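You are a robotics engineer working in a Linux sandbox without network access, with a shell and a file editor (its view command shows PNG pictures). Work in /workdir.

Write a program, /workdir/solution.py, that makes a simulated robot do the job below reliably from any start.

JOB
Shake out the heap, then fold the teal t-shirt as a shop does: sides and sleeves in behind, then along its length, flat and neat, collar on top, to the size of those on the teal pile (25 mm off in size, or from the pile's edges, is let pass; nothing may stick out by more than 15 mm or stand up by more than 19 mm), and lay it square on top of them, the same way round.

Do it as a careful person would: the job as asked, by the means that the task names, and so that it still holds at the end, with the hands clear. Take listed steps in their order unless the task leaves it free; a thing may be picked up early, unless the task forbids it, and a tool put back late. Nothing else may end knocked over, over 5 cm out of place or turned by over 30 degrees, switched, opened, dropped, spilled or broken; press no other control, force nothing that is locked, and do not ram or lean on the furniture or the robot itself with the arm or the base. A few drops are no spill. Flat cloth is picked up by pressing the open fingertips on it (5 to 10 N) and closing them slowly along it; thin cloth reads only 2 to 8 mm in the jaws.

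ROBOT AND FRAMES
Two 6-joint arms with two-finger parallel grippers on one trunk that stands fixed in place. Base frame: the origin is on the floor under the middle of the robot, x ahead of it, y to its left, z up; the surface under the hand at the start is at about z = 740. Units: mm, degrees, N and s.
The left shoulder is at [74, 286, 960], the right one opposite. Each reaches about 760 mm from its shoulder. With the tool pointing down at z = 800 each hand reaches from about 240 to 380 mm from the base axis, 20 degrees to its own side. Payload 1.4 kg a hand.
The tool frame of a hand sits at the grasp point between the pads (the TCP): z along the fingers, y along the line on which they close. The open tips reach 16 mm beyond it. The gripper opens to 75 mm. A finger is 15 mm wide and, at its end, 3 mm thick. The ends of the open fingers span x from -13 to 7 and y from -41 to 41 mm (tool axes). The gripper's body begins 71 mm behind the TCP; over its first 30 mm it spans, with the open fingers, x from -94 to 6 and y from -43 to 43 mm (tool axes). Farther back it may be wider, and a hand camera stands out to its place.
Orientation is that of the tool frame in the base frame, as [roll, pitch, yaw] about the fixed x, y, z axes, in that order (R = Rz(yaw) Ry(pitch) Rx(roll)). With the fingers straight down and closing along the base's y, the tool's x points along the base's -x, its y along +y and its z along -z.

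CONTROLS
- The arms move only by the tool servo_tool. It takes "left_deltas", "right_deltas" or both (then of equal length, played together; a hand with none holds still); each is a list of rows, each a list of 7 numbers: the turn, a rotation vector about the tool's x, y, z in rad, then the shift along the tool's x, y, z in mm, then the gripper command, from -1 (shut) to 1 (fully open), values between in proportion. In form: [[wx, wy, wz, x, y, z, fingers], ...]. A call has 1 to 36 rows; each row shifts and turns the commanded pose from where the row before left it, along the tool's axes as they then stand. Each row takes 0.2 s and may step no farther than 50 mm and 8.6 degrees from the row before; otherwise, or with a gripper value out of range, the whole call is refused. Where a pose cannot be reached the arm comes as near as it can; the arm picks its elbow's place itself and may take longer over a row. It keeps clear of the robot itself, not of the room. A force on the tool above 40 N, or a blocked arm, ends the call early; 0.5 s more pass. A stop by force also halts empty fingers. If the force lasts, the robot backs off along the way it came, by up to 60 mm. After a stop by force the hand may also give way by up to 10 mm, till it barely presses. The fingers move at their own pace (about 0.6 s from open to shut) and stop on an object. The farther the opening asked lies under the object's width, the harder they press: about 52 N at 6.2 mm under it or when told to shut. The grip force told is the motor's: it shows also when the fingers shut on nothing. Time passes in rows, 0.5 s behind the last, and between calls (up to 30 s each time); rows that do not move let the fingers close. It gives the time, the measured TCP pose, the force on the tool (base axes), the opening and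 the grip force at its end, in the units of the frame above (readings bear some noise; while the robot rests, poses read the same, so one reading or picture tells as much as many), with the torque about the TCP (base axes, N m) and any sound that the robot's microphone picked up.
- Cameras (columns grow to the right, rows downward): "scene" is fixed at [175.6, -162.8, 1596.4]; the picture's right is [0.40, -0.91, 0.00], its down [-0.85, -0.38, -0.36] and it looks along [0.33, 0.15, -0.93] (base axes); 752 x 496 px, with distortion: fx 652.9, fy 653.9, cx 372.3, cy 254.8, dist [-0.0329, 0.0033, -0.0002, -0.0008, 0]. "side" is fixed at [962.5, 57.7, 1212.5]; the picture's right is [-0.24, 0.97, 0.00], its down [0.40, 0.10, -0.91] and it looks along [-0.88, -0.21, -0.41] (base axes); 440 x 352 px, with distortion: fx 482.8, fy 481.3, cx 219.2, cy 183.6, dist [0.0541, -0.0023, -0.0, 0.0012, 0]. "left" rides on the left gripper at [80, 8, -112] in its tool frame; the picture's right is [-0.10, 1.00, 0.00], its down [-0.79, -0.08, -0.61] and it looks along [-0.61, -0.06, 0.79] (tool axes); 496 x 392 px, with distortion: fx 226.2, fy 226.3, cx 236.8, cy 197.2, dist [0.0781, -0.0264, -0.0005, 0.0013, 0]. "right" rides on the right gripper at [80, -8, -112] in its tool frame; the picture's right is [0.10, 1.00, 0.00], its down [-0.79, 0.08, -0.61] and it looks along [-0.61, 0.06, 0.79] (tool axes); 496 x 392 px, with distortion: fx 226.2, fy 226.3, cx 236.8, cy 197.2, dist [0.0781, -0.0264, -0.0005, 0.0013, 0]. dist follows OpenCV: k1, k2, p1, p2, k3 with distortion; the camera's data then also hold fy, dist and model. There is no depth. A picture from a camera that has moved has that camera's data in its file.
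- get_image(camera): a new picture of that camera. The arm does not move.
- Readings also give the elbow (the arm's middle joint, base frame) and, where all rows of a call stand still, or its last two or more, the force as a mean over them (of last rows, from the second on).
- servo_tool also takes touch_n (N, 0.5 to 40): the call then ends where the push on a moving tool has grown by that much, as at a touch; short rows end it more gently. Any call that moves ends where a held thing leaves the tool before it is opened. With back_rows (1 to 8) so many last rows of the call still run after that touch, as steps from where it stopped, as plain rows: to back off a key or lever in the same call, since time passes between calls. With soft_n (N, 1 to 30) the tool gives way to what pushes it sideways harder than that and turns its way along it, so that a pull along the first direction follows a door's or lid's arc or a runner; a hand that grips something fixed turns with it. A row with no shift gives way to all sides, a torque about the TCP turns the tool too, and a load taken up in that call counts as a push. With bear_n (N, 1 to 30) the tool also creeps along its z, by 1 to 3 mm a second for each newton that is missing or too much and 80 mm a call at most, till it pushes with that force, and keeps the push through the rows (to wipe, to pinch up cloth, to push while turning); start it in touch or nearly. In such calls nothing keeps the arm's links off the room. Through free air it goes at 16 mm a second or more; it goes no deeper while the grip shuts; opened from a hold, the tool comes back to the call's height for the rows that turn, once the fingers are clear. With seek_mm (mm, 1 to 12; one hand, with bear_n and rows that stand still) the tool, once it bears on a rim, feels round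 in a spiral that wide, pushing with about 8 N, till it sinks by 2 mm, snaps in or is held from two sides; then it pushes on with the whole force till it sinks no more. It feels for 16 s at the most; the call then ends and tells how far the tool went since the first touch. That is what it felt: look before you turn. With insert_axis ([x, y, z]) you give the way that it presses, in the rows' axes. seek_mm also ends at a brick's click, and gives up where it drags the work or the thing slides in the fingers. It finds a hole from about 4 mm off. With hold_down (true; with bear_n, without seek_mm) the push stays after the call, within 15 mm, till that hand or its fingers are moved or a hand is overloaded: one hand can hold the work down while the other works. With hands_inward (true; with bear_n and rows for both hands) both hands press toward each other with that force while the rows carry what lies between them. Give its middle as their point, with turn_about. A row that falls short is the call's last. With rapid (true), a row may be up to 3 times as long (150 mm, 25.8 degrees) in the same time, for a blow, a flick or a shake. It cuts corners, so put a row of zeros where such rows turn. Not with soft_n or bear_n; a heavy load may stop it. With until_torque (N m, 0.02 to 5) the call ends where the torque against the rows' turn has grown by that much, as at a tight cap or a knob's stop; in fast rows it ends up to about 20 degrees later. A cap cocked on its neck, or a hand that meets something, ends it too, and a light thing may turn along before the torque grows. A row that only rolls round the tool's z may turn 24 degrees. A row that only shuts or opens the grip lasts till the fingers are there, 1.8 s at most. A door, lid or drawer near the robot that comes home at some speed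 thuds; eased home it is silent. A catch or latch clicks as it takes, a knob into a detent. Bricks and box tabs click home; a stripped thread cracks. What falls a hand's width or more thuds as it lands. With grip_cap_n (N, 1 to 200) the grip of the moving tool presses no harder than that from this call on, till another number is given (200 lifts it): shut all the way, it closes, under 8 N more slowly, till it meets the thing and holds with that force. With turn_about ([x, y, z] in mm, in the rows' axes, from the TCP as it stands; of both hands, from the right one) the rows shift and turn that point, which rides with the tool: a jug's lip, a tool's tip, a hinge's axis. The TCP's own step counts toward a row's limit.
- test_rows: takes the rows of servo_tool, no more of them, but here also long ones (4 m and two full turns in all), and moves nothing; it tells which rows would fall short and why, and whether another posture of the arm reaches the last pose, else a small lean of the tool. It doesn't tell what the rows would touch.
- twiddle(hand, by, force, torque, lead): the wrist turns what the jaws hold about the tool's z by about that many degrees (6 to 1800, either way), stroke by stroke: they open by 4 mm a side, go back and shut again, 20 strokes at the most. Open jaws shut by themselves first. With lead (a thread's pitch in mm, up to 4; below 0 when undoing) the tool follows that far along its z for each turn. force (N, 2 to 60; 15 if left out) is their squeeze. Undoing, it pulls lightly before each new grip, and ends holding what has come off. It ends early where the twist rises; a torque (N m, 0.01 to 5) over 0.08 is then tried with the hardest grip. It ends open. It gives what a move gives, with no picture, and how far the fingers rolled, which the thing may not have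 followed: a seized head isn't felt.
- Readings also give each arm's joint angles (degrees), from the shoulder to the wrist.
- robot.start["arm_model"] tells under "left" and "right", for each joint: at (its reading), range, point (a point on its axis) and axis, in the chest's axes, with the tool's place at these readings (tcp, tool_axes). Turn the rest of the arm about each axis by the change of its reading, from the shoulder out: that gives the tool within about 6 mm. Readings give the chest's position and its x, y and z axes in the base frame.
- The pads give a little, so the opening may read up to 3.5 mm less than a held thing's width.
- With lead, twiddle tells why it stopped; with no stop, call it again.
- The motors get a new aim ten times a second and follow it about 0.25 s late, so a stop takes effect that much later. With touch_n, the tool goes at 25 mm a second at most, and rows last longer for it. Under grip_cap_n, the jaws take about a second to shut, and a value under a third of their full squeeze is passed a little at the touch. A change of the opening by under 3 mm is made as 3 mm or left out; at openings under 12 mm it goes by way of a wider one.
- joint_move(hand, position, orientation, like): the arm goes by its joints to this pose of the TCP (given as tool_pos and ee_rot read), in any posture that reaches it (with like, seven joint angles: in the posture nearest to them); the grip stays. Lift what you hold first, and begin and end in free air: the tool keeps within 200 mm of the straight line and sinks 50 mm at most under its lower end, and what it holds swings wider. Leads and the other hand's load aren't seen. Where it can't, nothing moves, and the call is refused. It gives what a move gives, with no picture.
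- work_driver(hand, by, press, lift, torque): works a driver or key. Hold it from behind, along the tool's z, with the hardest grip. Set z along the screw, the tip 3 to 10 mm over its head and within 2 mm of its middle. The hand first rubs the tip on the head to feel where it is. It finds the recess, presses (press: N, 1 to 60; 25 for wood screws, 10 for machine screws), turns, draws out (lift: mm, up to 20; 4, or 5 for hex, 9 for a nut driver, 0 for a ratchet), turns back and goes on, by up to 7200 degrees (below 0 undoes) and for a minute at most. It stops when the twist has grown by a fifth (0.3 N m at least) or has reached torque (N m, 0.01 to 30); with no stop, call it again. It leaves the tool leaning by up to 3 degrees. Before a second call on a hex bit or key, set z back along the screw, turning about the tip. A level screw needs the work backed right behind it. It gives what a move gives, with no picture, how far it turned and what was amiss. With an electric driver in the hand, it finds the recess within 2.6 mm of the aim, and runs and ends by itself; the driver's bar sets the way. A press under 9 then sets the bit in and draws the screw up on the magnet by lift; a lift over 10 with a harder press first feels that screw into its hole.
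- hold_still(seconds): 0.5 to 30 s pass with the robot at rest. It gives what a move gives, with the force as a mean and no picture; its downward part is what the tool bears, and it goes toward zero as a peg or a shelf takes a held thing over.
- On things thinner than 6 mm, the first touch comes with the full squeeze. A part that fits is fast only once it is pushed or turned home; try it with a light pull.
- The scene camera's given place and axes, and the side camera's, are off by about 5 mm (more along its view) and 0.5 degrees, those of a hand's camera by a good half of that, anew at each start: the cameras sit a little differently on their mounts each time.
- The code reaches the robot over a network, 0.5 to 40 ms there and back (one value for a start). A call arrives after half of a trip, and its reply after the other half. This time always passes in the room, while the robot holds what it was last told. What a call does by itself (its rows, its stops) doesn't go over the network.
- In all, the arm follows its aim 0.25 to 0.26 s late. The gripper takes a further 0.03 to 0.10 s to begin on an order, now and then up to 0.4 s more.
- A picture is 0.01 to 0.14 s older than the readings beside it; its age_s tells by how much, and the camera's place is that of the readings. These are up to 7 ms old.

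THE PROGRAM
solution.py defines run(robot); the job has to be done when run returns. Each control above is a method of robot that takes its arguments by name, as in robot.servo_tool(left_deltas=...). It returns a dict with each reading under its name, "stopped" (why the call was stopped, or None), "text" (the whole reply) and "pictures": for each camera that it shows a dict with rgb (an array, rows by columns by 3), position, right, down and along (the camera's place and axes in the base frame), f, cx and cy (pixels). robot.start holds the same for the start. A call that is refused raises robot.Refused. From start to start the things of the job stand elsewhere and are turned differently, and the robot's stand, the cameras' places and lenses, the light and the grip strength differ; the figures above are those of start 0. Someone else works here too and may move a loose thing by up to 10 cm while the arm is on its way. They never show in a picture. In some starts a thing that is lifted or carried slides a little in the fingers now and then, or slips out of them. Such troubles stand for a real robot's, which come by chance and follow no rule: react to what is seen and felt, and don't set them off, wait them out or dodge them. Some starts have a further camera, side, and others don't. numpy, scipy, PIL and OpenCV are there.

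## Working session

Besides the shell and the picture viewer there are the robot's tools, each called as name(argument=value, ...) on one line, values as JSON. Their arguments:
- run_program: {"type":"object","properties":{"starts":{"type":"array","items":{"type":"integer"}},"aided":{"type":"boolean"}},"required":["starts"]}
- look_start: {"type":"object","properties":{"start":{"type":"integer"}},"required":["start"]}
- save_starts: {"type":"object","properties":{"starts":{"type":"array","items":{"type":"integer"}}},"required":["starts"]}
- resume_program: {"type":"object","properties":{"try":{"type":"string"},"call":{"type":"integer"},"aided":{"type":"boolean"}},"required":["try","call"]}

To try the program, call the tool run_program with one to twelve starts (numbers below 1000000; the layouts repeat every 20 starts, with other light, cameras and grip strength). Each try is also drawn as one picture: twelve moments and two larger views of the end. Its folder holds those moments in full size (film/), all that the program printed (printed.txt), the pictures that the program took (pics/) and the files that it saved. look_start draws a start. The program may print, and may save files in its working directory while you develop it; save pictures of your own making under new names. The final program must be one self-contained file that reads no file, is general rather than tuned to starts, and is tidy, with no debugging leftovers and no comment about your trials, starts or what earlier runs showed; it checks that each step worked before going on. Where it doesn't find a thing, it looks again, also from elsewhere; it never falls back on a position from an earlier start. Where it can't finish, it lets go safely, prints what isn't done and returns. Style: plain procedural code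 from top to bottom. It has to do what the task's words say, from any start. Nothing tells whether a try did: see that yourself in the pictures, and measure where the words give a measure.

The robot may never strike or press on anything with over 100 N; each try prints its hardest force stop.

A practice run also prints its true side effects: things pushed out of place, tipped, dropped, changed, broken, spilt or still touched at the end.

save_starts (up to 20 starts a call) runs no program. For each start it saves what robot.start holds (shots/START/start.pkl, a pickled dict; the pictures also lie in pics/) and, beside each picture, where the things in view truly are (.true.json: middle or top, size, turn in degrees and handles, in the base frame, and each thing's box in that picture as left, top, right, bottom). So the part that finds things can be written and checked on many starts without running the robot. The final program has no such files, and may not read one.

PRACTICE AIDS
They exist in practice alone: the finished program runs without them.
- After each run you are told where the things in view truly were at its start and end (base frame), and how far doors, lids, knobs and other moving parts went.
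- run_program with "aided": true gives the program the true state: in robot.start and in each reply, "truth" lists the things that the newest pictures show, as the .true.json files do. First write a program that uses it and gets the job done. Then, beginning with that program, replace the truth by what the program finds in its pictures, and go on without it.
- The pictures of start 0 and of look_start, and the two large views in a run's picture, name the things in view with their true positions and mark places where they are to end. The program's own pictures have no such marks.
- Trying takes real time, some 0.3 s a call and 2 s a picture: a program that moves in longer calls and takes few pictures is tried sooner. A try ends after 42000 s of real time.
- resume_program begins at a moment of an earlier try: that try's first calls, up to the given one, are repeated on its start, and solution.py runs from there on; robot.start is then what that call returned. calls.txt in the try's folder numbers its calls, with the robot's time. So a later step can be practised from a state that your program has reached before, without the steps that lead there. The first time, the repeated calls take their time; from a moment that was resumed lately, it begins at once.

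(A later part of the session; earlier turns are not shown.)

```bash
cd /workdir && cat w/parts/d_shirt.py
```

```text
from c_hands import *
# ---------------------------------------------------------------- finding the shirt

# The shirt's own frame starts in the middle of its hem; x runs across it, and the collar lies towards -y.
HALF_OUTLINE = -np.array([(231, 0), (238, 395), (283, 377), (357, 482), (323, 532), (213, 607),
                          (93, 657), (78, 673), (50, 658), (20, 652)], float)
OUTLINE = np.vstack([HALF_OUTLINE, HALF_OUTLINE[::-1] * (-1, 1), HALF_OUTLINE[:1]])
CUFF = HALF_OUTLINE[3]   # the near sleeve's outermost tip
FOLD = 139.0   # from the middle to a side fold
SHOULDER, NECK, COLLAR = -637.0, -652.0, -673.0   # where the shirt ends: at a side fold, in the middle, and at most
BOTH_LAYERS = (2.7, 2.45, 2.45)   # the jaws read more than this when they hold front and back together


def largest_patch(field):
    labels, count = ndimage.label(ndimage.binary_opening(field > 0.5, iterations=2))
    sizes = np.bincount(labels.ravel())[1:]
    if not count or sizes.max() * CELL ** 2 < 1500:
        raise Trouble("the shirt is not in sight")
    return ndimage.binary_fill_holes(ndimage.binary_dilation(labels == 1 + sizes.argmax(), iterations=3, mask=field > 0.5))


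def cloth_on_table(pictures, z=TABLE_Z + 3):
    """A map that is 1 on the shirt, 0 on the bare table and nan where neither is seen; and the shirt's cells."""
    field = chart(pictures, "cloth", z, past_pile=True)
    field = np.where(ndimage.binary_opening(np.isnan(field), iterations=3), np.nan, np.nan_to_num(field))   # thin shadows
    shirt = largest_patch(field)
    return np.where(shirt, np.fmax(field, ndimage.binary_erosion(shirt, iterations=2)), field), shirt


def heap_on_table():
    """The cells that the shirt covers in every view, so that its height adds nothing to its outline."""
    pictures = look()
    views = [in_picture(picture, "cloth", MAP_XY, TABLE_Z + 6) for picture in pictures]
    views.append(np.where(np.abs(MAP_XY[..., 1] + 40) < 240,
                          in_picture(take_picture("scene"), "cloth", MAP_XY, TABLE_Z + 6), np.nan))
    return largest_patch(np.where(inside(MAP_XY, world["board"], BOARD_SIZE, -10), 0, np.fmin.reduce(views)))


def outermost_tip(shirt, origin):
    """The shirt's tip that is farthest from origin: where to pinch it, and the way that it points."""
    points = MAP_XY[shirt]
    tip = points[np.linalg.norm(points - origin, axis=1).argmax()]
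    direction = bearing(tip - points[np.linalg.norm(points - tip, axis=1) < 60].mean(0))
    tip = points[np.linalg.norm(points - tip, axis=1) < 25].mean(0)
    return tip, direction


def piece(wanted, outline=OUTLINE):
    points, normals = beads(outline, 8)
    keep = wanted(*points.T)
    return points[keep], normals[keep]


# Pieces of the outline on the side that is nearer to the robot.
HEM_PIECE = piece(lambda x, y: (x < 20) & (y > -220))
SHOULDER_PIECE = piece(lambda x, y: (x < 85) & (y < -590))
NECK_PIECE = piece(lambda x, y: (x > -120) & (y < -610))
# The chest with one sleeve, by how it is turned when the shirt is laid out from the other sleeve and the hem.
CHEST_PIECES = {-46: piece(lambda x, y: (x < 90) & (y < -300)), -134: piece(lambda x, y: (x > -90) & (y < -300))}
# The collar's end of the shirt once its sides are folded in.
CHEST_END = tuple(map(np.vstack, zip(piece(lambda x, y: (np.abs(x) < FOLD) & (y < -600)),
                                     beads(np.array([(-FOLD, -450), (-FOLD, SHOULDER)]), 8),
                                     beads(np.array([(FOLD, SHOULDER), (FOLD, -450)]), 8))))
# The hands' ways over the second fold: a share of their distance from it, a step towards the hem, and a height.
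# The sleeve goes first, and so low that it rolls over as a whole; lifted high, its free corner would flop back.
PAGE_TURN = {"left": ((-1, 0, 8), (-0.9, 0, 25), (-0.45, 0, 58), (0.2, 0, 72), (0.75, 0, 50), (1, 0, 20)),
             "right": ((-1, 0, 8), (-0.84, 8, 40), (-0.58, 25, 55), (-0.29, 40, 60),
                       (0, 45, 70), (0.34, 42, 100), (0.64, 28, 100), (0.9, 6, 66), (1.04, -3, 27))}
LEEWAY = 25.0   # how far the folded shirt may be off the pile's size and edges
PAST_HEM = 33.0   # how far beyond the hem the shoulders are laid
ABOVE_CREASE = 99.0   # how far the print's orange bars then are from the crease
# Side by side the hands lean inward; to reach far, they also tip ahead: heading inward, lean and roll.
UPRIGHT, TIPPED = (90, 27, 0), (42, 43, -57)


def fit(field, outline, pose, tolerance=5):
    """Settles a piece of the outline on the map; gives its pose and the share of it that fits."""
    pose, off = settle(field, *outline, pose)
    borne = inside(placed(outline[0], pose), world["table"], TABLE_SIZE, 10)
    return pose, np.mean(borne & (np.abs(off) < tolerance)) / max(borne.mean(), 0.7)


def search(field, outline, turns, tolerance=5):
    poses = best_poses(slopes_of(field, tolerance + 1), *outline, turns)
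    return max((fit(field, outline, pose, tolerance) for pose in poses[:5]), key=lambda found: found[1])


def traced(shirt, pose, wanted):
    """A piece of the outline that the shirt has now, in the frame of pose."""
    rim = max(cv2.findContours(shirt.astype(np.uint8), cv2.RETR_EXTERNAL, cv2.CHAIN_APPROX_NONE)[0], key=len)
    rim = ndimage.gaussian_filter1d(MAP_ORIGIN + CELL * rim[:, 0, ::-1], 2, axis=0, mode="wrap")
    return piece(wanted, local(rim[::3], pose))


def follow(field, outline, pose):
    """Finds a traced outline again, near the pose where it should be now."""
    seen, share = search(field, outline, pose[2] + np.arange(-15, 16, 3), 8)
    print("follow", pose, seen, share)
    return seen if share > 0.35 and np.linalg.norm(seen - pose) < 120 else pose


def edge_at(field, pose, start, end, reach=45):
    """How far the cloth's edge lies outside of a line in the frame of pose; outside is on the line's right."""
    points, normals = beads(np.array([start, end], float), 8)
    off = edge_offsets(lambda p: on_map(field, p), placed(points, pose), turned(normals, pose[2]), reach, 0.3)
    if np.isfinite(off).mean() < 0.3:
        raise Trouble("an edge of the shirt is not where it should be")
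    return np.nanmedian(off)


def shows_print(pictures, pose):
    chest = placed(np.mgrid[-70:71:5, -530:-420:5].reshape(2, -1).T, pose)
    share = np.mean(on_map(chart(pictures, "teal", TABLE_Z + 3), chest) < 0.4)
    print("print", share)
    return share > 0.025


# ---------------------------------------------------------------- room on the table

def on_table(points, margin):
    return inside(points, world["table"], TABLE_SIZE, margin).all()


def choose_bed():
    """Where the shirt is to lie once its sides are folded: collar to the right, on the table and in reach."""
    return np.array([445.0, max(y for y in range(100, 291, 5) if y == 100 or on_table((790, y), 0)), 0.0])


def make_room():
    """Slides the board to the right till it is clear of the bed, but well on the table and still in reach."""
    def effort(x):
        return max(reach("right", (x, y - BOARD_SIZE[1] / 2)), 570) + 0.3 * abs(x - world["home"][0])

    collar = world["bed"][1] + COLLAR
    y = collar - 55 - BOARD_SIZE[1] / 2
    x = min((x for x in range(250, 700, 5) if on_table((x, y), 90)), key=effort)
    move_board(np.array([x, y, 0.0]),
               lambda pose: placed(rectangle(*BOARD_SIZE), pose)[:, 1].max() < collar - 28 and pose[0] < x + 35)


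# ---------------------------------------------------------------- from a heap to a flat shirt

def across(direction, hand, spot):
    """The heading at which the jaws shut along a direction."""
    outward = bearing(spot - shoulder(hand)[:2]) / 2
    return outward + wrap(2 * (direction + 90 - outward)) / 2


def pinch_tip(hand, shirt, origin):
    spot, direction = outermost_tip(shirt, origin)
    pinch({hand: spot}, {hand: across(direction, hand, spot)}, least=(1.8, 1.4, 1.0), deeper=-10 * unit(direction))


def raised(hand, height):
    return at_height(tip_of(hand), max(tip_of(hand)[2], TABLE_Z + height))


def hold_up(middle, length, height, rolled=(0, 0)):
    """Raises the cloth between the hands, level and taut; gives its length."""
    carry({hand: [raised(hand, 90), (450, middle + SIDE[hand] * length / 2, TABLE_Z + height)] for hand in HANDS},
          dict.fromkeys(HANDS, 0), 60, 0.3, rolled=rolled)
    return pull_taut()


def take_heap():
    """Takes the shirt by its outermost tip, with the right hand if that reaches it; or back from the pile."""
    if world.pop("on pile", False):
        pinch({"right": placed((100, 0), world["pile"])}, {"right": -30}, firmness=0.3, level=PILE_Z)
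        carry({"right": [raised("right", 400)]}, firmness=0.1)
        return
    shirt = heap_on_table()
    middle = MAP_XY[shirt].mean(0)
    shirt &= np.minimum(reach("left", MAP_XY), reach("right", MAP_XY)) < 680
    shirt &= inside(MAP_XY, world["table"], TABLE_SIZE, 15) & (MAP_XY[..., 0] > 250)
    spot, _ = outermost_tip(shirt, middle)
    pinch_tip("right" if reach("right", spot) < max(650, reach("left", spot)) else "left", shirt, middle)


def hand_over():
    """The left hand trails the shirt to the right, where the right hand takes the same tip."""
    retire(["right"])
    carry({"left": [raised("left", 160), (420, 170, 1400), (420, 140, 1100), (420, -150, TABLE_Z + 50),
                    (420, -200, TABLE_Z + 15)]}, {"left": -45}, 60, 0.1)
    let_go(["left"])
    retire(["left"])
    pinch_tip("right", heap_on_table(), (420, 370))


def shake_out(middle):
    """Shakes the shirt from the right hand, and takes the trailing corner with the left; gives their distance."""
    for z in (1390, 1180):
        retire(["left"])
        carry({"right": [raised("right", 160), (400, -60, 1300), (380, -100, 1530)]}, {"right": 35}, 60, 0.1)
        shake(["right"], (-20, 105, -15))
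        carry({"right": [(390, -180, z + 100), (410, -330, z), (430, -450, z - 170)]}, {"right": -10}, 45, 0.1)
        trail = np.where(MAP_XY[..., 1] > -280, chart(peek("left", (405, -40)), "cloth", TABLE_Z + 3), 0)
        if (trail > 0.5).sum() * CELL ** 2 > 3000:
            pinch_tip("left", largest_patch(trail), (430, -640))
            return hold_up(middle, min(gap(), 630), 550)
    raise Trouble("the shirt does not hang down from the hand")


def lay_away(middle, length, start, far, height, lead=0.0):
    """Sweeps the shirt between the hands away over the table, so fast that what hangs down trails and lands flat.

    The hands stay level for the share of the way that lead gives, which keeps the lower edge from tucking under."""
    def first_in_reach(choices, z):
        x = next((x for x in choices if all(awkwardness(hand, np.array([x, lanes[hand], TABLE_Z + z]), 0, 0.3, roll=rolls[hand]) < 8
                                            for hand in HANDS)), choices[-1])
        print("lay", x, z, length)
        return x, TABLE_Z + z

    lanes = {hand: middle + SIDE[hand] * (length + 16) / 2 for hand in HANDS}
    ends = np.array([first_in_reach(range(290, 450, 10), start), first_in_reach(range(far, 700, -5), height)])
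    for shares, pace in (((0,), 40), ((0, 0, 0.17, 0.34, 0.51, 0.66, 0.78, 0.87, 0.93, 0.97, 1), 140)):
        way = ends[0] + np.c_[shares, np.interp(shares, (lead, 1), (0, 1))] * (ends[1] - ends[0])
        carry({hand: [(x, lanes[hand], z) for x, z in way] for hand in HANDS}, dict.fromkeys(HANDS, 0), pace, 0.3)


def take_shoulders():
    """Regrips till the hands hold a sleeve and the opposite corner, lays the chest out, and takes it by the shoulders."""
    middle = max(y for y in range(-200, 31, 5) if on_table((740, y + 375), 0))
    for attempt in range(10):
        if "right" not in holding:
            hand_over()
        length = shake_out(middle)
        print("diagonal", length)
        if length < 735:   # not yet a sleeve and the opposite corner
            let_go(["left" if length > 600 and attempt % 2 == 0 else "right"])
            continue
        shake(HANDS, (-130, 0, 0))
        lay_away(middle, length, 490, 725, 75)
        let_go(["right"])
        field, _ = cloth_on_table(peek("right", (410, middle - 130)))
        pose, share, turn = max(((*search(field, outline, range(turn - 15, turn + 16, 3), 14), turn)
                                 for turn, outline in CHEST_PIECES.items()), key=lambda found: found[1])
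        print("sleeve", pose, share)
        if share > 0.45 and abs(pose[2] - turn) < 12:
            let_go(["left"])
            retire(HANDS)
            neck, _ = fit(field, NECK_PIECE, pose)
            print("neck", neck, _, placed((FOLD, SHOULDER), neck) - placed((FOLD, SHOULDER), pose))
            seam = placed(np.linspace((-206, -595), (-115, -632), 10), pose)
            pinch({"left": seam[reach("left", seam).clip(635).argmin()], "right": placed((170, -609), neck)},
                  {"left": max(turn, -108), "right": turn + 154}, 0.35, 2, 22, (2.4, 2.4, 1), 8 * unit(turn + 90))
            return
    raise Trouble("the shirt would not open")


def take_one_side():
    """Shakes the shirt by its shoulders, so that front and back hang true, and takes the hem below the right hand."""
    middle = world["bed"][1] - 230
    width = hold_up(middle, 365, 690, (-70, -55))
    print("shoulders", width)
    shake(HANDS, (-110, 0, 0))
    devrun.snap()
    lay_away(middle, width, 645, 800, 250, 0.3)
    carry({"left": [(755, middle + 60, TABLE_Z + 110)], "right": [(775, min(middle - 300, -330), TABLE_Z + 160)]}, pace=50, firmness=0.3)
    let_go(["left"])
    retire(["left"])
    devrun.snap()
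    _, shirt = cloth_on_table(peek("left", (405, middle - 90)))
    corner = outermost(shirt, np.zeros(3), (-1, -1), (200, middle - 330), (560, middle))
    y = min(corner[1] + 98, middle - width / 2 + 95)
    edge = outermost(shirt, np.zeros(3), (-1, 0), (200, y - 8), (560, y + 8))
    print("corner", corner, edge, middle - width / 2)
    pinch({"left": edge + (22, 0)}, {"left": -12}, 0.35, 2, least=BOTH_LAYERS, deeper=(16, 0))
    spread_out((-65, 108))   # the right hand rolls the long way round, as the shirt has turned over since it took hold


# ---------------------------------------------------------------- folding

def spread_out(rolled):
    """Lifts the shirt by the two ends of a side's fold line, so that this side drops, and lays it out with that on top."""
    middle = world["bed"][1] + SHOULDER / 2
    length = hold_up(middle, 565, 580, rolled)
    print("side", length)
    shake(HANDS, (-110, 0, 0))
    devrun.snap()
    lay_away(middle, length, 540, 795, 45)
    devrun.snap()
    let_go(HANDS)
    retire(HANDS)


def outermost(shirt, pose, way, low, high):
    """The shirt's last point in one direction, within a box; all in the frame of pose."""
    points = local(MAP_XY[shirt], pose)
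    points = points[((points > low) & (points < high)).all(1)]
    if not len(points):
        raise Trouble("the shirt does not lie spread out")
    return points[points @ way > (points @ way).max() - 4].mean(0)


def find_flat_shirt():
    """Maps the spread shirt; gives its pose as the hem and as the near shoulder show it, and whether it lies face up."""
< truncated lines 297-384 >
...-1]), world["table"])[1]
    leftward = max(min(room, 0), -150 - placed((-FOLD, SHOULDER), poses[-1])[1])
    print("swing", poses[-1], leftward)
    slide("right", (-105, -500), poses + np.linspace(0, (0, leftward, 0), len(poses)), 30, -0.2)


def centred(field, pose, stations):
    """A pose set midway between the side folds, as they lie at two places along the shirt."""
    low, high = (placed((np.mean(side_edges(field, pose, y)), y), pose) for y in stations)
    return moved(np.array([*high, wrap(bearing(low - high) - 90)]), (0, -stations[1]))


def find_strip(field):
    """The shirt's pose as its chest and as its lower half show it, once its sides are folded in."""
    pose, share = search(field, CHEST_END, range(-78, -17, 3), 8)
    print("end", pose, share)
    if share < 0.5:
        raise Trouble("the sides are not folded in neatly")
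    chest = centred(field, pose, (-450, -590))
    return chest, centred(field, centred(field, chest, (-330, -480)), (-150, -330))


def find_print(pictures, hem, z=TABLE_Z):
    """How far the print's orange bars are from the crease, and their slant; None unless both are in view."""
    devrun.keep(pictures)
    grid = np.moveaxis(np.mgrid[-100:101:2, -330:-50], 0, -1)
    orange = on_map(chart(pictures, "wood", z + 25), placed(grid, hem)) > 0.5
    labels, _ = ndimage.label(ndimage.binary_closing(orange, np.ones((3, 13))))
    bars = labels == 1 + np.bincount(labels.ravel(), minlength=2)[1:].argmax()
    x, y = grid[np.arange(len(grid)), bars.argmax(1)][bars.any(1)].T
    if 48 < len(x) < 72:
        slant, y = np.polyfit(x[5:-10] - x.mean(), y[5:-10], 1)
        with suppress(Trouble):
            return 80 + edge_at(chart(pictures, "teal", z + 12), hem, (-110, y - 80), (110, y - 80), 60), slant


def fold_length():
    """Rolls the chest over onto the hem's half, so low that the sleeves cannot drop out.

    The arms are too short for one stroke: half way they press down and draw the whole shirt round and nearer."""
    def tip(hand, pose, y, z, outward=0):
        return at_height(placed((lanes[hand] - outward * SIDE[hand], y + leads[hand]), pose), TABLE_Z + z)

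    def headings(style, pose):
        return {hand: pose[2] + 90 - style[0] * SIDE[hand] for hand in HANDS}

    def go(style, *steps):
        carry({hand: [tip(hand, *step) for step in steps] for hand in HANDS}, headings(style, steps[-1][0]), 28,
              lean=style[1], rolled=style[2:] * 2)
        devrun.snap(("side", "scene"))

    def middle():
        return np.mean([tip_of(hand, read=True)[:2] for hand in HANDS], axis=0)

    def farthest(last, z, most):
        for y in np.arange(last, SHOULDER + 200, -5):
            if all(awkwardness(hand, tip(hand, hem, y, z), headings(TIPPED, hem)[hand], 1, *TIPPED[1:]) < most for hand in HANDS):
                break
        return y

    def draw(poses, y):
        go(TIPPED, (hem, y, -10))
        held = local(middle(), hem)
        go(UPRIGHT, *[(pose, y, -9, 2.5 * step) for step, pose in enumerate(poses)])   # leaning wrists give way inward
        ease_off(HANDS)
        picture = take_picture("scene")
        devrun.keep([picture])
        seen = follow(in_picture(picture, "cloth", MAP_XY, TABLE_Z + 10), outline, moved(np.r_[middle(), -90], -held))
        return np.r_[seen[:2], bearing(seen[:2] - middle()) - bearing(-held)]

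    field, shirt = cloth_on_table(look(), TABLE_Z + 9)
    chest, hem = find_strip(field)
    outline = traced(shirt, hem, lambda x, y: y > -200)
    lane = np.ptp(side_edges(field, chest, -590)) / 2 - 25
    lanes, leads = {hand: -SIDE[hand] * lane for hand in HANDS}, dict.fromkeys(HANDS, 0)
    ends = {hand: SHOULDER - edge_at(field, chest, (x - 8, SHOULDER), (x + 8, SHOULDER)) for hand, x in lanes.items()}
    print("lane", lane, ends, chest, hem)
    pinch({hand: tip(hand, chest, ends[hand] + 11 + 2 * SIDE[hand], 0)[:2] for hand in HANDS}, headings(UPRIGHT, chest),
          0.2, 3, UPRIGHT[1], (1.75, 1.5, 1), 5 * unit(chest[2] + 90))
    lanes = {hand: local(tip_of(hand, read=True)[:2], chest)[0] for hand in HANDS}
    y = farthest(-320, -10, 5)
    go(UPRIGHT, (chest, SHOULDER + 35, 30), (chest, SHOULDER + 75, 52))
    go(TIPPED, (chest, SHOULDER + 140, 52), (hem, y, 54))
    pivot = (-40, -100)
    spare = placed(pivot, hem)[0] - pivot[1] + (SHOULDER + y) / 2 - max(near_edge(0) - 55, 155)
    drawn = moved(hem, (0, spare / unit(hem[2])[1]))
    hem = draw([pivoted(drawn, pivot, turn) for turn in np.linspace(hem[2], -92, 7)], y)
    print("stroke", lanes, y, drawn, hem)
    y = -40
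    go(TIPPED, (hem, local(middle(), hem)[1] + 10, 48), (hem, -170, 62), (hem, -110, 75), (hem, y, 105))
    for gain in (1.5, 2):   # the crease moves half as far as the hands
        distance, slant = find_print([take_picture("scene")], hem) or (ABOVE_CREASE + (y + 30 - PAST_HEM) / 2, 0)
        print("overlap", y, distance, np.degrees(slant))
        leads = {hand: leads[hand] + SIDE[hand] * np.clip(0.55 * slant * lane, -12, 12) for hand in HANDS}
        y = farthest(y + 30 + max(0, gain * (ABOVE_CREASE - distance)), 27, 10) - 30
        go(TIPPED, (hem, y, 120))
    print("overlap", y, leads)
    go(TIPPED, (hem, y + 20, 70, -4), (hem, y + 30, 27, -4))
    print("overlap", find_print([take_picture("scene")], hem))
    let_go(HANDS)
    retire(HANDS)


def find_packet(pictures):
    """The folded shirt's pose, in the middle of its crease and with x towards the collar; its width there; its outline."""
    field, shirt = cloth_on_table(pictures, TABLE_Z + 12)
    pose = centred(field, boxed(shirt, range(50, 131)), (-60, -280))
    pose = moved(pose, (0, edge_at(field, pose, (100, 0), (-100, 0))))
    packet = pose - (0, 0, 90)
    sides = np.array([side_edges(field, pose, y, 12) for y in range(-30, -300, -20)])
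    distance, _ = find_print(pictures, moved(packet, (250, 0)) - (0, 0, 90)) or (0, 0)
    print("packet", packet, distance, _, sides.T.round().astype(int).tolist())
    if (np.ptp(sides, axis=0).max() > 28 or np.ptp(sides) > PILE_SIZE[1] + LEEWAY + 3
            or np.median(np.ptp(sides, axis=1)) < PILE_SIZE[1] - LEEWAY or abs(distance + 4 - ABOVE_CREASE) > LEEWAY):
        raise Trouble("the shirt is not folded neatly to the size of the pile")
    return packet, np.ptp(sides[0]), traced(shirt, packet, lambda x, y: x > 30)


def scoop(packet, width):
    """Slips a finger of each hand under the folded shirt, from the sides and near the crease, and grips it there.

    Gives where each hand holds it, in its own frame, and at what height that hand felt the table."""
    spots = {hand: placed((35, SIDE[hand] * (width / 2 + 12)), packet) for hand in HANDS}
    hover(spots, {hand: packet[2] - 60 * SIDE[hand] for hand in HANDS}, 0.2, 0.5, 63, 90, 40)
    shift(dict.fromkeys(HANDS, (0, 0, -37)), rows=3)
    grips = {hand: np.array([35, SIDE[hand] * width / 2, TABLE_Z - 16 + (measured(hand) - aim[hand][0])[2]]) for hand in HANDS}
    steer(grips, packet, [(0, 12, 17), (2, -16, 17)], pace=10)
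    for hand in HANDS:   # a finger that has jammed on the table is raised a little
        grips[hand][2] += 5 * (np.linalg.norm(measured(hand) - aim[hand][0]) > 20)
    steer(grips, packet, [(2, -16, 17), (5, -44, 17)], pace=10)
    shift(dict.fromkeys(HANDS, (0, 0, 0)), grip=-1)
    holding.update(HANDS)
    for hand in HANDS:
        grips[hand][:2] = local(tip_of(hand, read=True)[:2], packet) + (-6, 14 * SIDE[hand])
    print("grips", grips)
    return grips


def steer(grips, pose, steps, pace=25, heading=60, lean=63):
    """Moves the hands to their grips on a folded shirt at this pose, and by steps ahead, outward and up from there."""
    paths = {hand: [grip + np.multiply(step, (1, SIDE[hand], 1)) for step in steps] for hand, grip in grips.items()}
    carry({hand: [at_height(placed(point[:2], pose), point[2]) for point in path] for hand, path in paths.items()},
          {hand: pose[2] - heading * SIDE[hand] for hand in grips}, pace, 0.5, lean=lean)
    devrun.snap(("side", "scene"))


def release(grips, pose, height, heading=60, lean=63):
    """Draws the lower fingers out from under the folded shirt, each while the other hand keeps it in place."""
    def draw_out(hand):
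        holding.discard(hand)
        shift({hand: (0, 0, 0)}, grip=-0.2)
        steer({hand: grips[hand]}, pose, [(-8, 55, height + 8), (8, 68, height + 60)], 25, heading, lean)

    draw_out("right")
    shift({"right": (0, 0, 0)}, grip=-1)
    steer({"right": grips["right"]}, pose, [(5, -15, height + 55), (5, -15, height - 2)], 30, heading, min(lean, 45))
    draw_out("left")
    steer({"right": grips["right"]}, pose, [(5, -15, height + 60)], 30, heading, min(lean, 45))
    steer(grips, np.array([380, pose[1], 0]), [(0, 90, 280)], 60, heading, 30)
    retire(HANDS)


def push_away():
    """Slides the folded shirt to the back of the table, so that the board fits in before it."""
    packet, width, _ = find_packet(look())
    if abs(packet[1]) > 55 or abs(packet[2]) > 7:
        centre = placed((120, 0), packet)
        lever = np.clip(125 ** 2 * np.radians(packet[2]) * centre[1] / (centre[1] ** 2 + 100), -100, 60)
        slide("left" if centre[1] > 0 else "right", (160 + lever, 0), np.linspace(packet, (packet[0], 0, 0), 3), 0, 1)
        packet, width, _ = find_packet(look())
    goal = moved(packet, (min(636, near_edge(0) + TABLE_SIZE[0] - 345) - packet[0], 0))
    if goal[0] - packet[0] > 35:
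        grips = scoop(packet, width)
        steer(grips, packet, [(0, 0, 6)], 12)
        steer(grips, goal, [(0, 0, 6)])
        release(grips, goal, 0)


def fetch_board(packet):
    """Pushes the board round the folded shirt's corner till it lies before the crease."""
    def in_line(pose):
        return pose[1] > packet[1] - 450 and placed(rectangle(*BOARD_SIZE), pose)[2, 0] < packet[0] - 5

    goal = moved(packet * (1, 1, 0), (-BOARD_SIZE[0] / 2 - 22, -3))
    move_board(moved(goal, (-25, -300)), in_line)
    move_board(goal)


def stack():
    """Brings the board before the folded shirt and draws the shirt up onto the pile, crease first."""
    pictures = look()
    find_board(pictures)
    packet, width, outline = find_packet(pictures)
    fetch_board(packet)
    pictures = look()
    find_board(pictures)
    packet = follow(cloth_on_table(pictures, TABLE_Z + 12)[0], outline, packet)
    end = moved(world["pile"], (-PILE_SIZE[0] / 2 - 9, 0)) + (0, 0, 1)   # the hands lag by 9 mm
    grips = scoop(packet, width)
    steer(grips, packet, [(0, 0, 40), (-10, 2, 85)], 20)
    world["on pile"] = True
    steer(grips, end, [(330, 2, 85), (170, 2, 112)])   # held high, it does not drag the pile's top shirt along
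    steer(grips, end, [(45, 2, 112)], 25, 70, 30)
    steer(grips, end, [(12, 2, 90), (0, 2, 62)], 20, 70, 30)
    release(grips, end, 52, 70, 30)


def pat_flat():
    """Pats the shirt down on the pile with open fingers, the two hands always on opposite spots."""
    pile = moved(world["pile"], (-20, 0))
    pairs = [{hand: placed(np.multiply(spot, SIDE[hand]), pile) for hand in HANDS}
             for spot in ((-108, 118), (-108, 45), (0, 100), (108, 45), (108, 118), (0, 125))]
    hover(pairs[0], {hand: pile[2] - UPRIGHT[0] * SIDE[hand] for hand in HANDS}, 1, 1, UPRIGHT[1], height=112)
    for spots in pairs:
        devrun.judge()
        carry({hand: [at_height(spots[hand], PILE_Z + z) for z in (65, -2, -2, 65)] for hand in HANDS}, pace=40, lean=UPRIGHT[1])
    retire(HANDS)


def check_pile():
    """Checks that all cloth lies within the pile's edges, with the print on top and the right way round."""
    pictures = look()
    cloth = local(MAP_XY[largest_patch(chart(pictures, "cloth", PILE_Z + 10))], world["pile"])
    beyond = np.r_[cloth.max(0), -cloth.min(0)] - np.tile(PILE_SIZE, 2) / 2
    distance, _ = find_print(pictures, moved(world["pile"], (64, 0)) - (0, 0, 90), PILE_Z) or (0, 0)
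    print("pile", beyond, distance, _)
    devrun.judge()
    if beyond.max() > LEEWAY or abs(distance - ABOVE_CREASE) > LEEWAY:
        raise Trouble("the shirt does not lie square on the pile")


def put_board_back():
    """Slides the board to where it stood; if the pile has slipped on it, the two share the difference."""
    move_board(moved(world["home"], -local(world["pile"][:2], world["board"]) / 2))
    devrun.judge()


# ---------------------------------------------------------------- the job

def clear_hands():
    """Takes empty hands out of the way, then lowers what is held onto the table and lets go of it."""
    def withdraw(hands):
        for step in (let_go, retire, set_anew):
            for hand in hands:
                with suppress(Trouble, robot.Refused):
                    step([hand])

    withdraw([hand for hand in HANDS if hand not in holding])
    with suppress(Trouble, robot.Refused):
        if any(tip_of(hand)[2] > TABLE_Z + 140 for hand in holding):
            carry({hand: [(470, -50 + 160 * SIDE[hand] * (len(holding) - 1), TABLE_Z + 110)] for hand in holding},
                  dict.fromkeys(holding, 0), 60, 0.1, rolled=(0, 0))
    withdraw(sorted(holding))


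def attempt(*steps):
    """Takes the steps in turn; tells whether all of them worked."""
    for step in steps:
        try:
            adrift.update(HANDS)   # many small steps add up to a few mm
            step()
            devrun.mark(step.__name__)
        except (Trouble, robot.Refused) as trouble:
            print(f"{step.__name__}: {trouble}")
            clear_hands()
            return False
    return True


def insist(step, times=2):
    return any(attempt(step) for _ in range(times))


def wake(machine):
    """Takes the robot over and brings its hands to where they rest."""
    global robot
    robot = machine
    readings.update(robot.start)
    for hand in HANDS:
        aim[hand] = [measured(hand), None, -1.0]
        adopt_measured(hand)
    with suppress(Trouble, robot.Refused):
        go_to_rest(HANDS, {hand: joints_for(hand, at_height(aim[hand][0], max(aim[hand][0][2], 1000)), aim[hand][1])
                           for hand in HANDS})


def fold_and_stack():
    """One go at the whole job, from the shirt as it lies; tells whether it is seen to be done."""
    if not (attempt(make_room, take_heap, take_shoulders, take_one_side, fold_second_side, swing_round, fold_length)
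            and insist(push_away) and insist(stack)):
        return False
    attempt(pat_flat)
    return insist(check_pile)


def run(robot):
    wake(robot)
    if not insist(find_bearings, 3):
        print("Not done: the shirt is untouched, as the table and the pile were not found.")
        return
    world["home"], world["bed"] = world["board"], choose_bed()
    if not any(fold_and_stack() for _ in range(6)):
        print("Not done: the shirt does not lie neatly folded on the pile.")
    if not insist(put_board_back):
        print("Not done: the pile is not back in its place.")
```

```bash
cd /workdir && sed -n 295,388p w/parts/d_shirt.py; cat w/devrun.py; cat w/devlog.py
```

```text
def find_flat_shirt():
    """Maps the spread shirt; gives its pose as the hem and as the near shoulder show it, and whether it lies face up."""
    pictures = look()
    field, shirt = cloth_on_table(pictures)
    (hem, hem_share), (top, top_share) = (search(field, outline, range(-21, 22, 3)) for outline in (HEM_PIECE, SHOULDER_PIECE))
    print("inspect", hem, hem_share, top, top_share)
    if min(hem_share, top_share) < 0.55 or np.linalg.norm(placed((0, NECK), top) - placed((0, NECK), hem)) > 90:
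        raise Trouble("the shirt does not lie flat")
    return field, shirt, hem, top, shows_print(pictures, top)


def hem_corner(shirt, hem):
    return outermost(shirt, hem, (-1, 1), (-300, -150), (0, 50))


def fold_first_side():
    """Sees to it that the shirt lies on its face, with the far side folded in; gives what is seen of it."""
    field, shirt, hem, top, face_up = find_flat_shirt()
    if face_up:
        edge = outermost(shirt, hem, (0, 1), (-FOLD - 40, -100), (-FOLD - 25, 50))[1]
        pinch({"left": placed((-FOLD + 4, edge - 22), hem), "right": placed((-FOLD - 10, SHOULDER + 20), top)},
              {hand: top[2] - 90 * SIDE[hand] for hand in HANDS}, 0.35, 2, 25, BOTH_LAYERS)
        spread_out((-65, -65))
        field, shirt, hem, top, face_up = find_flat_shirt()
    if face_up:
        raise Trouble("the shirt does not lie on its face")
    return field, shirt, hem, top


def fold_second_side():
    """Turns the near side and its sleeve over like a page, about a line parallel to the first fold."""
    field, shirt, hem, top = fold_first_side()
    body = np.array([*hem[:2], bearing(hem[:2] - placed((0, NECK), top)) - 90])
    far = [(FOLD + 10 + edge_at(field, body, (FOLD + 10, y - 60), (FOLD + 10, y + 60)), y) for y in (-100, -500)]
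    cuff = placed(outermost(shirt, body, (-1, 0), (-450, -560), (0, -400)), body)
    print("fold", far, "slack", placed(CUFF, body) - cuff, body)
    if np.linalg.norm(placed(CUFF, body) - cuff) > 48:
        raise Trouble("the first side is not folded in neatly")
    far = placed(far, body)
    strip = moved(np.array([*far[0], bearing(far[0] - far[1]) - 90]), (-FOLD - 22, 100))   # folds and pinches take up 22 mm
    pinch({"left": placed(hem_corner(shirt, hem) + (-2, -14), hem), "right": cuff + (10, -20)},
          {"left": hem[2] - 90, "right": top[2] + 102}, 0.1)
    drawn = strip - (0, 0, np.degrees(max(0, placed((0, -500), strip)[0] - 660) / 500))
    print("strip", strip, drawn)
    arcs = {}
    for hand in HANDS:
        radius, y = local(tip_of(hand, read=True)[:2], strip) + (FOLD, 2 * SIDE[hand])
        arcs[hand] = [at_height(placed((-share * radius - FOLD, y + aside), drawn), TABLE_Z + z) for share, aside, z in PAGE_TURN[hand]]
    carry({hand: arc[:1] for hand, arc in arcs.items()}, pace=20)
    carry({"right": arcs["right"][1:-5]}, {"right": strip[2] + 20}, 30, 3, rolled=(0, -60))
    devrun.snap(("side", "scene"))
    carry({hand: arc[-5:] for hand, arc in arcs.items()}, {"left": strip[2], "right": strip[2] - 15}, 35, 3, rolled=(-90, -90))
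    holding.clear()
    shift(dict.fromkeys(HANDS, (0, 0, 0)), grip=0.1)
    carry({"left": [tip_of("left") + (45, 0, z) for z in (0, 180)], "right": [tip_of("right") + (25, 0, z) for z in (12, 180)]},
          pace=25, firmness=0.3)
    retire(HANDS)


def side_edges(field, pose, y, span=30):
    """Where the two side folds are, around y in the frame of pose."""
    return (-FOLD - edge_at(field, pose, (-FOLD, y + span), (-FOLD, y - span)),
            FOLD + edge_at(field, pose, (FOLD, y - span), (FOLD, y + span)))


def boxed(shirt, turns):
    """The pose of the smallest rectangle round the cloth, in the middle of its end towards +y."""
    turn = min(turns, key=lambda turn: np.ptp(turned(MAP_XY[shirt], -turn), axis=0).prod())
    x, y = turned(MAP_XY[shirt], -turn).T
    return np.array([*turned(((x.min() + x.max()) / 2, y.max()), turn), turn])


def near_edge(y):
    """Where the table begins, at this distance to the side."""
    return next(x for x in range(100, 600) if on_table((x, y), 0))


def swing_round():
    """Swings the collar end towards the robot, as far as the table goes, so that both hands reach the shoulders."""
    field, shirt = cloth_on_table(look(), TABLE_Z + 5)
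    poses = [centred(field, boxed(shirt, range(-20, 21)), (-100, -500))]
    print("widths", [np.ptp(side_edges(field, poses[0], y)) for y in (-60, -300, -550)])
    while len(poses) < 20:
        pose = pivoted(poses[-1], (0, -160), poses[-1][2] - 4)
        corner = placed((-FOLD, SHOULDER), pose)
        if corner[0] < 238 or not on_table(corner, 0):
            break
        poses.append(pose)
    # The hem is to stay on the table, but the left hand cannot reach under the right arm.
    room = TABLE_SIZE[1] / 2 - local(placed((-FOLD, 0), poses[-1]), world["table"])[1]
    leftward = max(min(room, 0), -150 - placed((-FOLD, SHOULDER), poses[-1])[1])
    print("swing", poses[-1], leftward)
    slide("right", (-105, -500), poses + np.linspace(0, (0, leftward, 0), len(poses)), 30, -0.2)

import sys,os,pickle,time,traceback,glob
sys.path.insert(0,'/workdir/w'); sys.path.insert(0,'/workdir/w/parts')
import numpy as np, devlog, importlib
import a_motion as c
np.set_printoptions(precision=1,suppress=True,linewidth=200,legacy='1.25')
MODS=[importlib.import_module(os.path.basename(f)[:-3]) for f in sorted(glob.glob('/workdir/w/parts/?_*.py'))]
def setall(name,v):
    for m in MODS:
        if hasattr(m,name): setattr(m,name,v)
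from b_see import *
KEEP=('rgb','position','right','down','along','f','fy','cx','cy','dist','camera','joints')
R=None
def begin(r,resume=None,move=True):
    global R
    MODS[2].devrun=MODS[3].devrun=sys.modules[__name__]; devlog.quiet(); R=devlog.Tap(r,c); setall('robot',R); readings.update(r.start)
    os.makedirs('st',exist_ok=True); R.hook=lambda:dump(f'st/{R.n}.pkl')
    look0=MODS[1].look
    def look(*a,**k):
        P=look0(*a,**k)
        pickle.dump(([{k:p[k] for k in KEEP} for p in P],dict(world),dict(errors),dict(R.truth)),open(f'look_{R.n:03d}.pkl','wb'))
        print('LOOK',R.n); R.T(); return P
    setall('look',look)
    peek0=MODS[2].peek
    def peek(*a,**k):
        P=peek0(*a,**k)
        pickle.dump(([{k:p[k] for k in KEEP} for p in P],dict(world),dict(errors),dict(R.truth)),open(f'look_{R.n:03d}.pkl','wb'))
        print('PEEK',R.n); R.T(); return P
    setall('peek',peek)
    cal0=MODS[1].calibrate
    def calibrate(high,low,nudge):
        pickle.dump(([{k:p[k] for k in KEEP} for p in high],[{k:p[k] for k in KEEP} for p in low],dict(R.truth)),open('cal.pkl','wb')); s=cal0(high,low,nudge); print('CALSHARE',s)
        b=R.truth.get('shirt board'); print('CAL',world,errors,b and world['board']-[*b['centre'][:2],b['yaw']+90]); return s
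    setall('calibrate',calibrate)
    if resume:
        S=pickle.load(open(resume,'rb')); aim.update(S['aim']); world.update(S['world']); errors.update(S['errors']); holding.update(S['holding']); rolls.update(S.get('rolls',{})); R.n=S['n']; R.truth.update(S['truth']); readings.update(S['readings'])
    if resume or not move: return R
    for h in HANDS: aim[h]=[measured(h),None,-1.0]; adopt_measured(h)
    go_to_rest(HANDS,{h:joints_for(h,at_height(aim[h][0],max(aim[h][0][2],1000)),aim[h][1]) for h in HANDS})
    return R
def mark(tag):
    print('MARK',tag,R.n,time.strftime('%H:%M:%S')); R.T(); b=R.truth.get('shirt board')
    if b: print('    board',b['centre'],b['yaw']+90,world.get('board'))
    dump(f'st/{R.n}.pkl'); sys.stdout.flush()
def dump(f):
    pickle.dump(dict(aim=aim,world=world,errors=errors,holding=holding,rolls=rolls,n=R.n,truth=R.truth,readings={k:v for k,v in readings.items() if k not in('pictures','truth')}),open(f,'wb'))
def snap(cams=('side',)):
    for cam in cams:
        try: cv2.imwrite(f'snap_{R.n+1:03d}_{cam}.png',R.get_image(camera=cam)['pictures'][cam]['rgb'][...,::-1])
        except R.Refused: pass
def keep(P):
    pickle.dump(([{k:p[k] for k in KEEP} for p in P],dict(world),dict(errors),dict(R.truth)),open(f'look_{R.n:03d}.pkl','wb')); print('PEEK',R.n); R.T()
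def scan(c,hand='left',base=740,xs=(-110,0,110),ys=(-70,70)):
    ch=MODS[2]; P=[]
    for i,y in enumerate(ys):
        for x in xs[::1-2*(i%2)]:
            j,cost=ch.options(hand,np.array([c[0]+x+30,c[1]+y,base+150.]),0,3,lean=-20)
            sweep({hand:[j[np.unravel_index(cost.argmin(),cost.shape)]]},grip=-1,rest=1); P.append(take_picture(hand))
    ch.retire([hand]); keep(P)
def judge():
    t,p=R.truth.get('teal t-shirt'),R.truth.get('pile')
    if not t: return
    pose=np.array([*p['centre'][:2],p['yaw']+90]); f=lambda q:np.r_[local(q[:2],pose),q[2]-787].round().astype(int).tolist()
    print('JUDGE corners',[f(q) for q in t['corners']],'neck',f(t['neck']),'middle',f(t['centre']),'top',t['top_z']-787,'own',[f(q) for q in t['own_corners']],'pile in board',local(pose[:2],world['board']),pose[2]-world['board'][2])
import time,sys,os,numpy as np,json
class Tap:
    """logs every call of the robot"""
    def __init__(s,robot,core):
        s.r=robot; s.core=core; s.start=robot.start; s.Refused=robot.Refused; s.n=0; s.truth={}; s.note(robot.start); s.picn=0; s.hook=None
    def note(s,r):
        for t in r.get('truth',[]) or []:
            k=t['name']
            if k.startswith('folded'): k='pile' if t['centre'][2]>768 else 'pile2'
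            s.truth[k]=t
    def T(s):
        t=s.truth.get('teal t-shirt')
        if t: print('    T',[[int(v) for v in c] for c in t['own_corners']],'neck',[int(v) for v in t['neck']],'open',t['lies_open'],'top',t['top_z'])
    def __getattr__(s,name):
        f=getattr(s.r,name)
        def call(**k):
            t0=time.time(); r=f(**k); s.note(r)
            if name!='test_rows': s.n+=1
            if 'time_s' in r and name not in('get_image','test_rows'):
                n=len(k.get('left_deltas') or k.get('right_deltas') or [])
                o=f"#{s.n} {time.time()-t0:.0f}r {r['time_s']}s {n}{'R' if k.get('rapid') else ''} {r['stopped'] or ''}"
                for h in ('left','right'):
                    if h+'_deltas' in k or name!='servo_tool':
                        p=np.array(r[h+'_tool_pos']); g=lambda v:','.join('%.0f'%x for x in v)
                        o+=f" |{h[0]} {g(p)} e{g(p-s.core.aim[h][0])} F{g(r[h+'_contact_force'])} w{r[h+'_grip_width']}"
                for l in r['text'].split('\n'):
                    if 'out of reach' in l or 'leant' in l or 'sound' in l or 'heard' in l: o+='\n   !! '+l[:250]
                print(o)
                if s.core.holding and n>1: s.T()
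                sys.stdout.flush()
                if s.hook: s.hook()
            return r
        return call
def startno(): return int(os.getcwd().split('start')[-1].split('_')[0])
def quiet(): sys.stdout=open('log.txt','w')
```

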